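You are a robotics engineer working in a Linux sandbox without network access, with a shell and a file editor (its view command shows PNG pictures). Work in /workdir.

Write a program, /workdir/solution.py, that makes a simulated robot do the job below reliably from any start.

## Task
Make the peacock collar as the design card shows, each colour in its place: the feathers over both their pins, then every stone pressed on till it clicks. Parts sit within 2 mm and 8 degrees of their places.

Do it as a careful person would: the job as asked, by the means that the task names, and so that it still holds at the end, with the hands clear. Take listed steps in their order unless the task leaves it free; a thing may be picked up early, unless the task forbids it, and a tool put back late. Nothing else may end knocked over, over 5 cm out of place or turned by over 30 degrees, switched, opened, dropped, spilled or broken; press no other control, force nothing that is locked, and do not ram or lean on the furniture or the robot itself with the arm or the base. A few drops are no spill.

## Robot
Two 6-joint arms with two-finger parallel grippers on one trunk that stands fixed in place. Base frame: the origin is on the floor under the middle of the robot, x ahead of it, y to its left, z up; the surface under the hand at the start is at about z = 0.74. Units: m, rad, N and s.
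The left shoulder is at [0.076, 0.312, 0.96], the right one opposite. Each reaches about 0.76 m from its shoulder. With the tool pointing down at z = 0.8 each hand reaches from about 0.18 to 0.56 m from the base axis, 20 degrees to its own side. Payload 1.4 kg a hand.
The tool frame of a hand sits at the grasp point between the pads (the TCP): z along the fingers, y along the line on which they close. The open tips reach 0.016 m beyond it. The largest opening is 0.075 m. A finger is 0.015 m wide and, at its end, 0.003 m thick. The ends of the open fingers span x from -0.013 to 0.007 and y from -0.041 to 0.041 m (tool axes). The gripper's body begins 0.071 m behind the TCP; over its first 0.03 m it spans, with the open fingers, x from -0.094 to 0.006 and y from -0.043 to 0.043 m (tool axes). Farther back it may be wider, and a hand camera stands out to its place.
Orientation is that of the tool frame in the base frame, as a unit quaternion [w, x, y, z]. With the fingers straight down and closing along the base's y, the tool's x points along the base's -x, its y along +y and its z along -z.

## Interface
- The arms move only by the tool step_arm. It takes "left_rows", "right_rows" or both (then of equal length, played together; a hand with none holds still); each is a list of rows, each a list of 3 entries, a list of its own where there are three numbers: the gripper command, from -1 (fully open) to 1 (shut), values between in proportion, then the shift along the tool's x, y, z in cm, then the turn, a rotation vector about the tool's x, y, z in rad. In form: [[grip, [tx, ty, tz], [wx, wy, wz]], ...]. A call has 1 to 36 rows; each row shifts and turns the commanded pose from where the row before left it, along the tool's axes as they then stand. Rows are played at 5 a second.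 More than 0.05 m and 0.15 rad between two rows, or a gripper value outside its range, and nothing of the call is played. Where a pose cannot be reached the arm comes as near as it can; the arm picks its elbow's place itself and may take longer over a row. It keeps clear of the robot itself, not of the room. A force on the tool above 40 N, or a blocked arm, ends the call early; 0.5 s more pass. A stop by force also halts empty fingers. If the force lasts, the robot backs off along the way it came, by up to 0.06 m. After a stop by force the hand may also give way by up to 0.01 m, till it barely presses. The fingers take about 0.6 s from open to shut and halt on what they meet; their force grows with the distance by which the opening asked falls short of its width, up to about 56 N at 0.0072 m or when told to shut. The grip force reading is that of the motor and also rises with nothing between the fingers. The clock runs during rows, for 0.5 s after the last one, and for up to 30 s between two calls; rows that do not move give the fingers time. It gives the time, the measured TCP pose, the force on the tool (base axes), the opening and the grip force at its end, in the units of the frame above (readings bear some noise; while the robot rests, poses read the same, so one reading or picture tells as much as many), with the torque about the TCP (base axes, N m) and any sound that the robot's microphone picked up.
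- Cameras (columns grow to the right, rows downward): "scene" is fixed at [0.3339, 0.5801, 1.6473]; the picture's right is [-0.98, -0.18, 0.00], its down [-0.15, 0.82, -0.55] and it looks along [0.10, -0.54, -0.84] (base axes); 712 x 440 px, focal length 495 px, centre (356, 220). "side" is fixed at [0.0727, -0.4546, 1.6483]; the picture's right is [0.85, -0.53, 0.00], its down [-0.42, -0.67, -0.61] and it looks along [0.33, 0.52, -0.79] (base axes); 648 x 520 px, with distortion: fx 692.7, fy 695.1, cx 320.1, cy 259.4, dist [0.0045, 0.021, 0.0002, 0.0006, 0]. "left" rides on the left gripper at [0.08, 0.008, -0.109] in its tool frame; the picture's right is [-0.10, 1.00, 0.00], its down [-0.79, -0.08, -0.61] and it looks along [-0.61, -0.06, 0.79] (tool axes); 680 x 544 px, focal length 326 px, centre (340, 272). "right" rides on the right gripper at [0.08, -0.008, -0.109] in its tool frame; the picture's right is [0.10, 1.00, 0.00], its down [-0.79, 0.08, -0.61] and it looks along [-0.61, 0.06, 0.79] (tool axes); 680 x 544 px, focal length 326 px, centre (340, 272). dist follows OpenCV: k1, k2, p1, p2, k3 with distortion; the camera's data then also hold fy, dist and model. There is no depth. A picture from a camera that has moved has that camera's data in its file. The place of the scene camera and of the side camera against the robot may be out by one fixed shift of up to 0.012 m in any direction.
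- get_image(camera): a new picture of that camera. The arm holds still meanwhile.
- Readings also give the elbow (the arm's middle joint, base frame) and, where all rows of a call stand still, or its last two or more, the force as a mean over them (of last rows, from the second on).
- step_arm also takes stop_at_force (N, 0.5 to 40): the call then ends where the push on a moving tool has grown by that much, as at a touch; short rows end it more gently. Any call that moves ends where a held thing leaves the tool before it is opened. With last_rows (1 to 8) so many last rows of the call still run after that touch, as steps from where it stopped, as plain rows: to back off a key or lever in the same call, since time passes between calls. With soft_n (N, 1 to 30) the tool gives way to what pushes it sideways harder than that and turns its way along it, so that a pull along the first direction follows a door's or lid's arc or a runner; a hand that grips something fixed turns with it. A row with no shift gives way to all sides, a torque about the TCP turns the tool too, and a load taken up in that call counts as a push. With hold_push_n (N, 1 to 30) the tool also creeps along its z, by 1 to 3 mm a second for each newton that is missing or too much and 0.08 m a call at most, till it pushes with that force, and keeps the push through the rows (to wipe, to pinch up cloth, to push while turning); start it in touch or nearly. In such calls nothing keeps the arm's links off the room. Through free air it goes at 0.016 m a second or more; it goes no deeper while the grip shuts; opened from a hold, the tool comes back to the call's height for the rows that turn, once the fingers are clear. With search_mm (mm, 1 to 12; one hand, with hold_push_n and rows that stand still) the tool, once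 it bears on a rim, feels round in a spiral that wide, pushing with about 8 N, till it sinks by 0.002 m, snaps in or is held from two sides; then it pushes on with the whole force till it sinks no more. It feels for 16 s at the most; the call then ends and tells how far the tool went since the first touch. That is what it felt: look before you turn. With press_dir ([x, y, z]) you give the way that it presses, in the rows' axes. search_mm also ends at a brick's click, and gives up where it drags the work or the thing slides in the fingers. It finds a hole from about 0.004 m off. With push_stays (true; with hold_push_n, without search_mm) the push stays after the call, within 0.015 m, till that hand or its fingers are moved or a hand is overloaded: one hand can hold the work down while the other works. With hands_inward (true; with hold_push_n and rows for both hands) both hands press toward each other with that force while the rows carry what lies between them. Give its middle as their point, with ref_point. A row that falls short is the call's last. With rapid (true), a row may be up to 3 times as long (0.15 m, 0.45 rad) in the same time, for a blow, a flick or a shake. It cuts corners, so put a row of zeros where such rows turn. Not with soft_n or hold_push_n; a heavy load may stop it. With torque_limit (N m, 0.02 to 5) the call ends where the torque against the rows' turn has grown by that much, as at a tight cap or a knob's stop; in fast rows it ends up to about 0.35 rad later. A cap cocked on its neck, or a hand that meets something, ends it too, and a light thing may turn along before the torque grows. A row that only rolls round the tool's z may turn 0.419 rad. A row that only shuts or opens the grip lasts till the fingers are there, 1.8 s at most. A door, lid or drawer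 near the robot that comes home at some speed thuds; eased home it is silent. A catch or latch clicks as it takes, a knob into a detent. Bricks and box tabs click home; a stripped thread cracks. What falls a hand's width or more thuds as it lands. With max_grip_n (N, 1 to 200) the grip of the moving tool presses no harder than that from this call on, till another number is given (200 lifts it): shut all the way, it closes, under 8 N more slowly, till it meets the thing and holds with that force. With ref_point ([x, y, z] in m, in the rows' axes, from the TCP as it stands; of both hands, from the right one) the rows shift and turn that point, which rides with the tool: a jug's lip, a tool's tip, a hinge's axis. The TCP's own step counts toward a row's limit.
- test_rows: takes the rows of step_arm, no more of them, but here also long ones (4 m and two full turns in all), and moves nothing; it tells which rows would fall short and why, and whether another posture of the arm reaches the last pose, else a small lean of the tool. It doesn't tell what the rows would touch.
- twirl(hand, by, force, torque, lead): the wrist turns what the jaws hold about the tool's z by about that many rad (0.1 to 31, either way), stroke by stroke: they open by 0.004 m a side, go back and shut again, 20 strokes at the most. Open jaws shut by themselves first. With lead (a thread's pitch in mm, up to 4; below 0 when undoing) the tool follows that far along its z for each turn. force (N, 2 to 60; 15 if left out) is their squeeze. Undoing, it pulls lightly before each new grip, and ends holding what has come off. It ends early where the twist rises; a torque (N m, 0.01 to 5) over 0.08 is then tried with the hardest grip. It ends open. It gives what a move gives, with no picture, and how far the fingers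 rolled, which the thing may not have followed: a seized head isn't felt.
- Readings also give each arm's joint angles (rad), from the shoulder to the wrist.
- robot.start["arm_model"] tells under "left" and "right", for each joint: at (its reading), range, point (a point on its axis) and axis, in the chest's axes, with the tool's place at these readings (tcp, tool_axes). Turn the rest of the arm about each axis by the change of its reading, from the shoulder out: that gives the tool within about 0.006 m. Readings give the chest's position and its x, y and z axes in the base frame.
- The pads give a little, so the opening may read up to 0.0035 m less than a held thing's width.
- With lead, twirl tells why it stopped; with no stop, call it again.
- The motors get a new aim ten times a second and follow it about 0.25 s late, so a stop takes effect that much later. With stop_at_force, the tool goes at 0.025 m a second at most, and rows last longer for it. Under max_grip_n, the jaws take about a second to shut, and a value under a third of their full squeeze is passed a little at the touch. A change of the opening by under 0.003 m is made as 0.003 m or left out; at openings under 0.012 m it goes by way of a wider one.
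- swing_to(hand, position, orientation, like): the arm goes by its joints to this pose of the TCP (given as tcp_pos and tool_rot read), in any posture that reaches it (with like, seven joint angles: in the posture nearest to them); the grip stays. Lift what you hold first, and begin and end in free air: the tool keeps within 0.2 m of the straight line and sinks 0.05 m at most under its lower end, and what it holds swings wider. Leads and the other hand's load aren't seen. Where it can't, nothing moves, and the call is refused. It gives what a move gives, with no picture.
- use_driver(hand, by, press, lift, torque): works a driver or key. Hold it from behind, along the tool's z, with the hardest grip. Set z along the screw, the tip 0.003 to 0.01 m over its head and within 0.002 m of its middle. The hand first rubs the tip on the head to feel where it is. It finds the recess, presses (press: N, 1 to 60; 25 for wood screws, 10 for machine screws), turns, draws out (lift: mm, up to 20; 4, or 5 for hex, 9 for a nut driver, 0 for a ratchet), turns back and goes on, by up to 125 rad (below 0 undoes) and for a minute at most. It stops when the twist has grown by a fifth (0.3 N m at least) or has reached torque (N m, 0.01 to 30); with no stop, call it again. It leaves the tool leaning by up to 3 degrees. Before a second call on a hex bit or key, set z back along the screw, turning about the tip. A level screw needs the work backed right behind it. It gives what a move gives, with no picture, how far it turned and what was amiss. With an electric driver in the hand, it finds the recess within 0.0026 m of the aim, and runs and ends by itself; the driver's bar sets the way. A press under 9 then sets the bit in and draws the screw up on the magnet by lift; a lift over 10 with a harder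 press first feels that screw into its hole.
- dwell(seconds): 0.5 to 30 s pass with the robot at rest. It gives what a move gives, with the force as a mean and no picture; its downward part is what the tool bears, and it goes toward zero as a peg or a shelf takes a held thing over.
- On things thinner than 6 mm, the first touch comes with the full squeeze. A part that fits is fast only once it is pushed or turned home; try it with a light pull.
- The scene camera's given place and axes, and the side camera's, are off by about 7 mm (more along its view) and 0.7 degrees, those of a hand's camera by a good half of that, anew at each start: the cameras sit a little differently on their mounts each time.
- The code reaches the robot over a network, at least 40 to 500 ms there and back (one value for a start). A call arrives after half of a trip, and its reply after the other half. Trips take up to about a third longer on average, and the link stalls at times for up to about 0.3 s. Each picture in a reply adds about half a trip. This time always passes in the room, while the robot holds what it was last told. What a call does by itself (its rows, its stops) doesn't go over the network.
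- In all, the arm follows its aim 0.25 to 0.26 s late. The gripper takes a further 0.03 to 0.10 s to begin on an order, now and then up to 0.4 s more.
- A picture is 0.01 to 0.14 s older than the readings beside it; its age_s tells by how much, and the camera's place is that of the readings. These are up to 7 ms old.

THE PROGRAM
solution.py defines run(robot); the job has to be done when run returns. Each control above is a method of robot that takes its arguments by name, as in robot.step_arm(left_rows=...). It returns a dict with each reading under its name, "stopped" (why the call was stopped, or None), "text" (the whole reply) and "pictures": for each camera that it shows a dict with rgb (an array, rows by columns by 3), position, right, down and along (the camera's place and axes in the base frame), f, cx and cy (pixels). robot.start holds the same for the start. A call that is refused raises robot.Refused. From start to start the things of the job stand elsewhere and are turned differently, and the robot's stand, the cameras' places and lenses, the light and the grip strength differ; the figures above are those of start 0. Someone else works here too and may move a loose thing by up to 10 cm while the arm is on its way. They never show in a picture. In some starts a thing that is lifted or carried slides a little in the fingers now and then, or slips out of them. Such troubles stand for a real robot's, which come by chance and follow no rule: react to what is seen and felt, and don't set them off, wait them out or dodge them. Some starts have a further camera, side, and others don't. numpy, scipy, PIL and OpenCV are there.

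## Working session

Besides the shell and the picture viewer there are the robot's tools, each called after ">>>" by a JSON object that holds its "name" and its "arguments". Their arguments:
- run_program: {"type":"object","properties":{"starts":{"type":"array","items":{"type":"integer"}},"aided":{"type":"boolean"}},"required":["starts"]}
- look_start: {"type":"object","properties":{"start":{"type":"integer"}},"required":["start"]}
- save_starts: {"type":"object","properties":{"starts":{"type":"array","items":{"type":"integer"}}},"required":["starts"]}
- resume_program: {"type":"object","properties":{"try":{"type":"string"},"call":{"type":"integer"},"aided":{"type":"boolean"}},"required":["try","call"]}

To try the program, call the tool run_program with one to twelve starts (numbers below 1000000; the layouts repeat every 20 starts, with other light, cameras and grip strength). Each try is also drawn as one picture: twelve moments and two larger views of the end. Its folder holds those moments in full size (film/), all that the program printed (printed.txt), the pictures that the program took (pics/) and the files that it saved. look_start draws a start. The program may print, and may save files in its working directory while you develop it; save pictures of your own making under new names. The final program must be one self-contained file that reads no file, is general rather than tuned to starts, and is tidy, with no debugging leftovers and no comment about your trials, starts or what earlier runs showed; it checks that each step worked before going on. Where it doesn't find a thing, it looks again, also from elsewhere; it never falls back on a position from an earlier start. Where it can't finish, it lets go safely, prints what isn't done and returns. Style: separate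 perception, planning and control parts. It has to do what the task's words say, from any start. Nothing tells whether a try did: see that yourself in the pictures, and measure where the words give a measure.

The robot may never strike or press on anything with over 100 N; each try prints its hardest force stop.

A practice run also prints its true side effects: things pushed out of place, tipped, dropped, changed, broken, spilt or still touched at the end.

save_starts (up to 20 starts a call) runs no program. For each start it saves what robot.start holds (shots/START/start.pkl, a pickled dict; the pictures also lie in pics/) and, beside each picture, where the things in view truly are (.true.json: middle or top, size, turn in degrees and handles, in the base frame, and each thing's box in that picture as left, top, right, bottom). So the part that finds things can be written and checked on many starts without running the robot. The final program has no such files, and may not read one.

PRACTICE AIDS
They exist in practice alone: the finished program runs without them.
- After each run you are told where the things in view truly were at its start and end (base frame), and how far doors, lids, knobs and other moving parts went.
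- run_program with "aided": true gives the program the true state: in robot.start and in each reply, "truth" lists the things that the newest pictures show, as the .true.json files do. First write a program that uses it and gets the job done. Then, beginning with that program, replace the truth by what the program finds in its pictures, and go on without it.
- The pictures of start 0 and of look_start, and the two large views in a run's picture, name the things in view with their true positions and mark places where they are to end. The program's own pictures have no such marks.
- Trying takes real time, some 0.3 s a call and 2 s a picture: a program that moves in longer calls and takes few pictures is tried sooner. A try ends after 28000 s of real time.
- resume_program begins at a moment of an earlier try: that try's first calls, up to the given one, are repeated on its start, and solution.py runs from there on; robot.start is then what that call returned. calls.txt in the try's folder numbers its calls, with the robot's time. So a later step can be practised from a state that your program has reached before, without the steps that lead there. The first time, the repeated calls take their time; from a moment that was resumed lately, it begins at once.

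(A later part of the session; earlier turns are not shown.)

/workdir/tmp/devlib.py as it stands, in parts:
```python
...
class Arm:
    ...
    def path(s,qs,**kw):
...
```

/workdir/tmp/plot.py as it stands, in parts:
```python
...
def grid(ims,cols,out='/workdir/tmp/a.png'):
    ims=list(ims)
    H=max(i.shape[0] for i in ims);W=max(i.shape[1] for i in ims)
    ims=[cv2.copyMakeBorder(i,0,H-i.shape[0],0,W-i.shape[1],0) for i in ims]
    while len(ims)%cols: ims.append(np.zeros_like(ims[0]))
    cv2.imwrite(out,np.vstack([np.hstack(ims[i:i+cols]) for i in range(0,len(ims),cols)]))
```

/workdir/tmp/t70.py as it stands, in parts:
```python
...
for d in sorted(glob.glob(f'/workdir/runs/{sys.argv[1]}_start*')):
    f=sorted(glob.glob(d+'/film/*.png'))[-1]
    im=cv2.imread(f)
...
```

View /workdir/tmp/end_032.png

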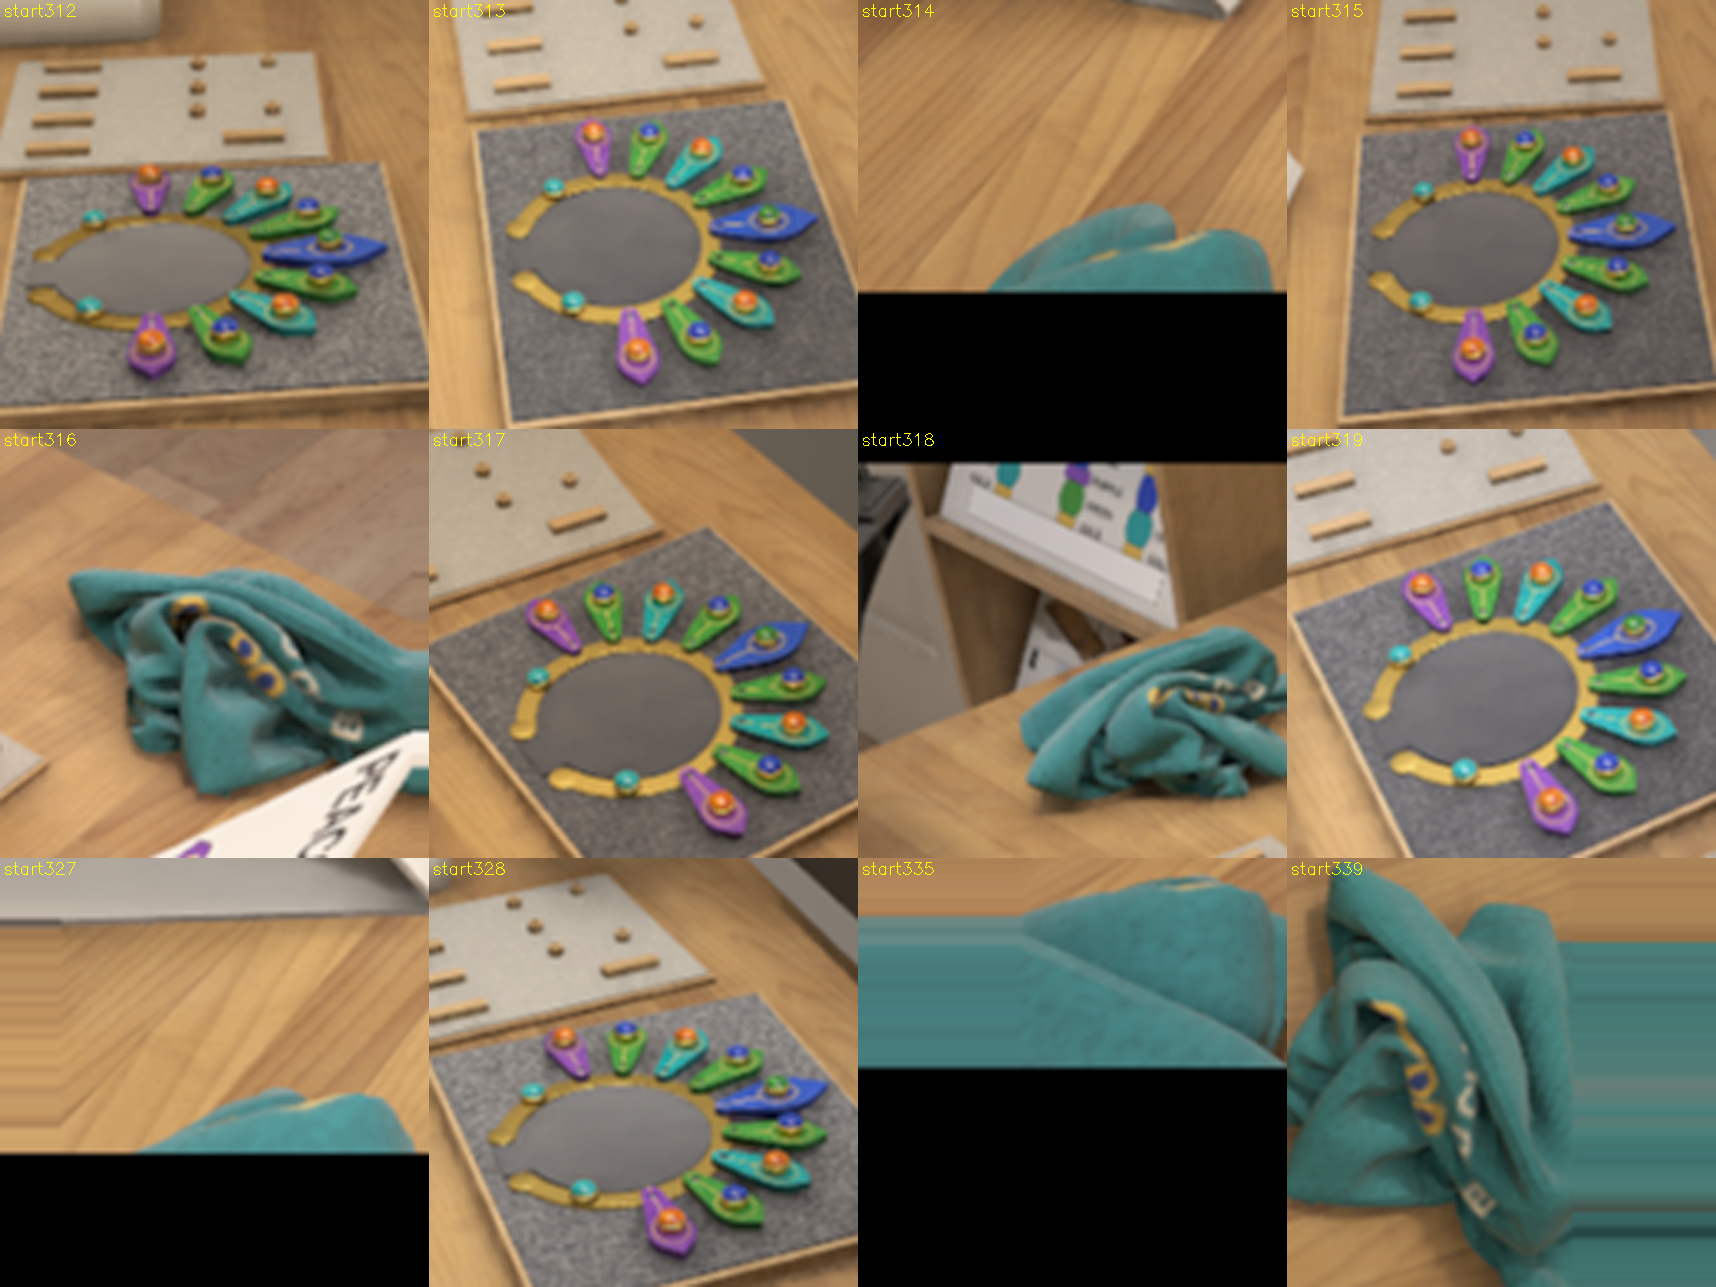

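View /workdir/tmp/a.png

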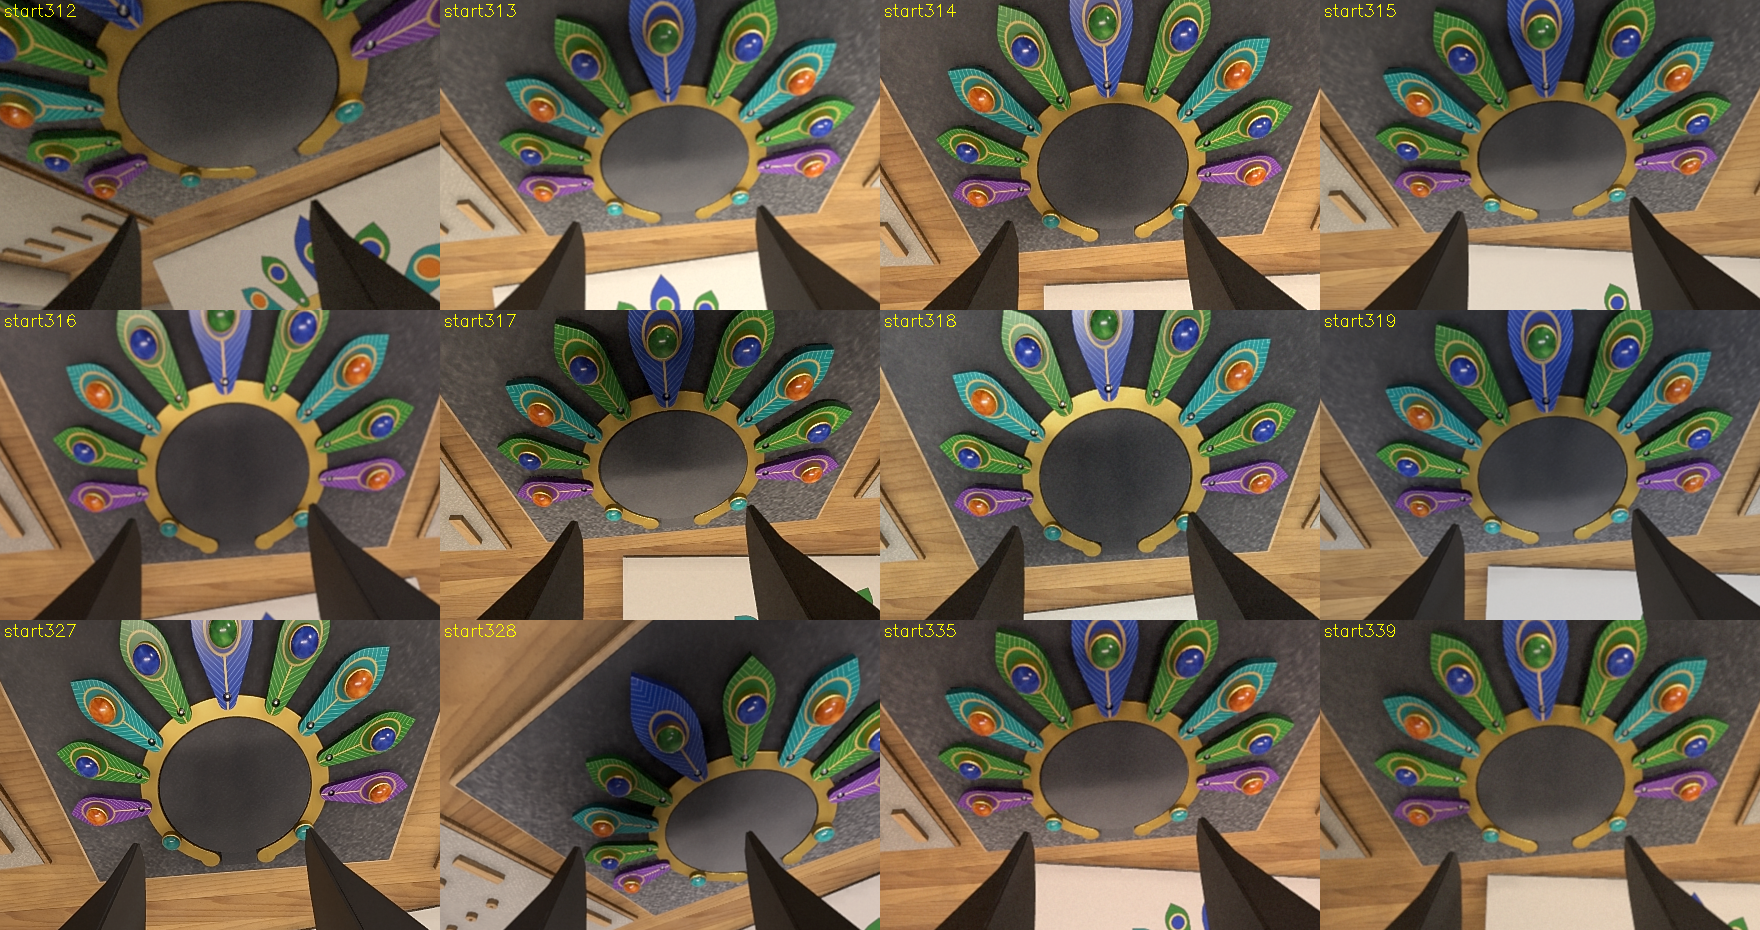

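```bash
cd /workdir && cat > tmp/t71.py <<'E'
import sys,glob,os,cv2,numpy as np
sys.path.insert(0,'/workdir/tmp')
from plot import grid
ims=[]
for s in (300,302,303,304,311):
    d=f'/workdir/runs/031_start{s}'
    im=cv2.imread(sorted(glob.glob(d+'/film/*.png'))[-1])
    hsv=cv2.cvtColor(im,cv2.COLOR_BGR2HSV)
    H,S,V=[hsv[...,i].astype(int) for i in range(3)]
    box=lambda m:cv2.boxFilter(m.astype(np.float32),-1,(91,91))
    ok=(S>100)&(V>45)
    sc=box(ok&(H>40)&(H<70))*box(ok&(H>105)&(H<125))*box(ok&(H>130)&(H<160))*box((S<60)&(V<130))
    y,x=np.unravel_index(np.argmax(sc),sc.shape)
    c=cv2.getRectSubPix(im,(160,150),(float(x),float(y)))
    c=cv2.resize(c,None,fx=3,fy=3,interpolation=cv2.INTER_CUBIC)
    c=(255*(c/255.)**0.8).astype(np.uint8)
    cv2.putText(c,str(s),(3,16),0,0.55,(0,255,255),1);ims.append(c)
grid(ims,3)
E
python3 tmp/t71.py; cat runs/03[12]_start*/printed.txt | sort | uniq -c; cmp solution.py runs/032_start339/solution.py && cmp solution.py runs/031_start300/solution.py && echo unchanged; grep -n "open(\|truth\|imwrite\|pickle\|np.load\|np.save" solution.py
```

```text
     24 The collar is finished.
      1 Trouble with the green feather on ray 8: stopped in row 4 (right hand): the held thing left the tool; the commanded pose is now the measured one.
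      1 Trouble with the orange stone on ray 3: stopped in row 5 (left hand): the held thing left the tool; the commanded pose is now the measured one.
unchanged
```

View /workdir/tmp/a.png

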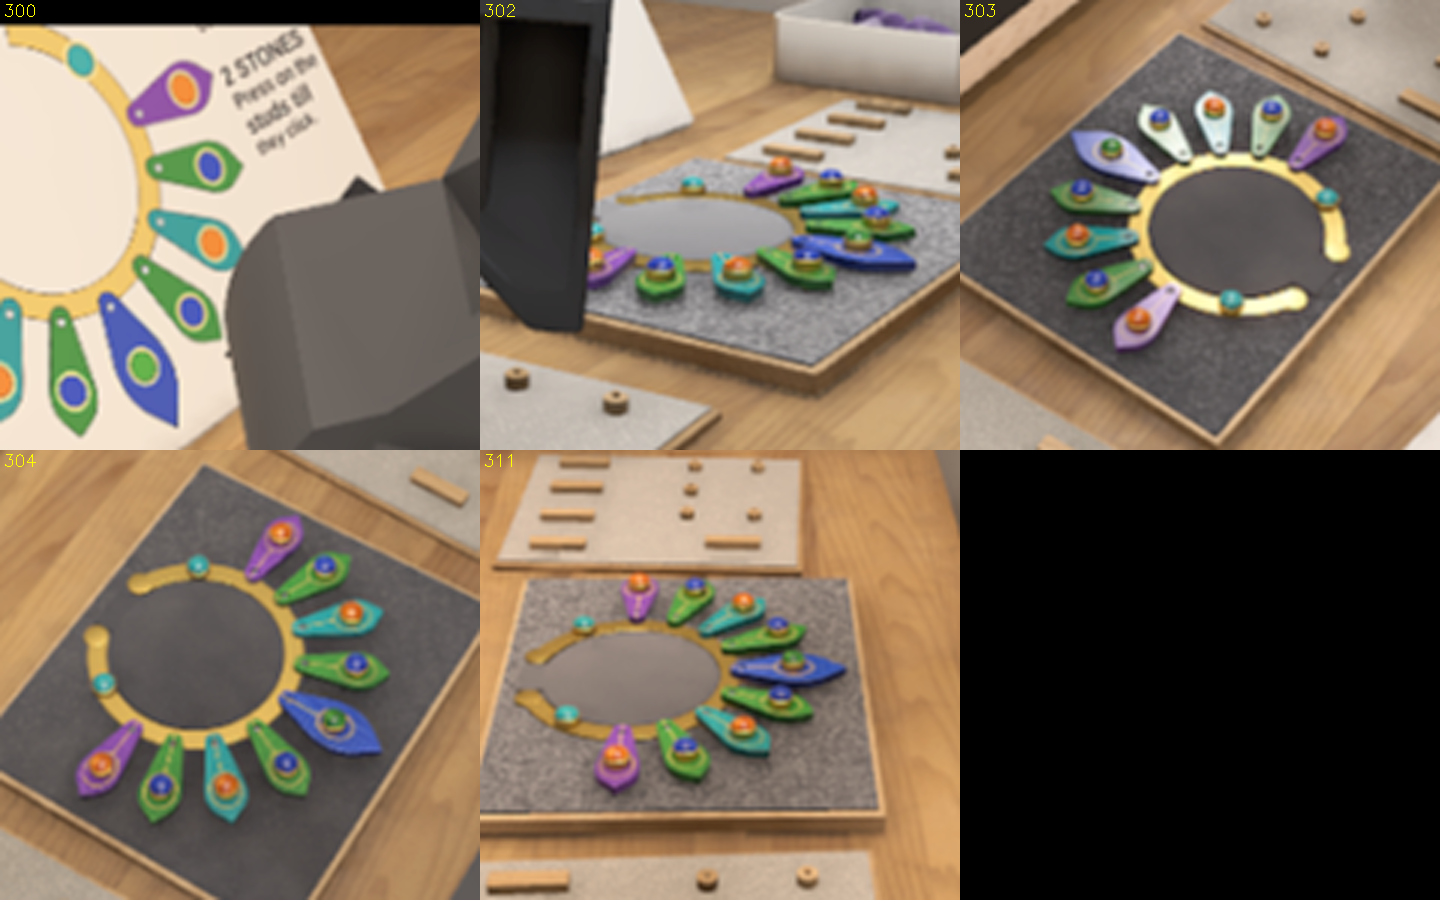

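```bash
cd /workdir && python3 - <<'E'
import glob,os,cv2,sys
sys.path.insert(0,'/workdir/tmp')
from plot import grid
d='/workdir/runs/031_start300'
fs=sorted(glob.glob(d+'/pics/*.png'),key=lambda f:int(os.path.basename(f).split('_')[0]))
print(fs[-3:])
grid([cv2.imread(sorted(glob.glob(d+'/film/*.png'))[-1])]+[cv2.imread(f)[:400] for f in fs[-3:]],2)
E
```

```text
['/workdir/runs/031_start300/pics/396_left.png', '/workdir/runs/031_start300/pics/404_left.png', '/workdir/runs/031_start300/pics/406_left.png']
```

View /workdir/tmp/a.png

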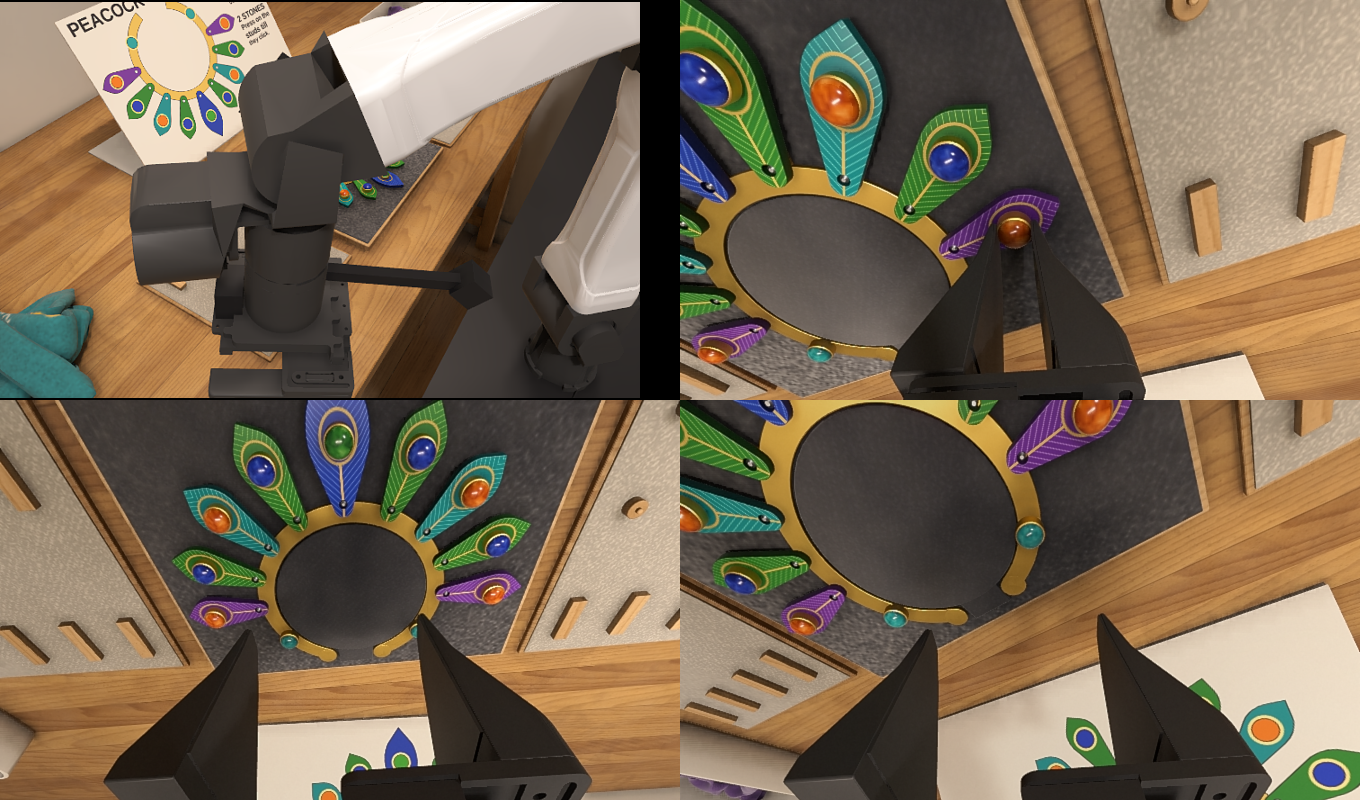

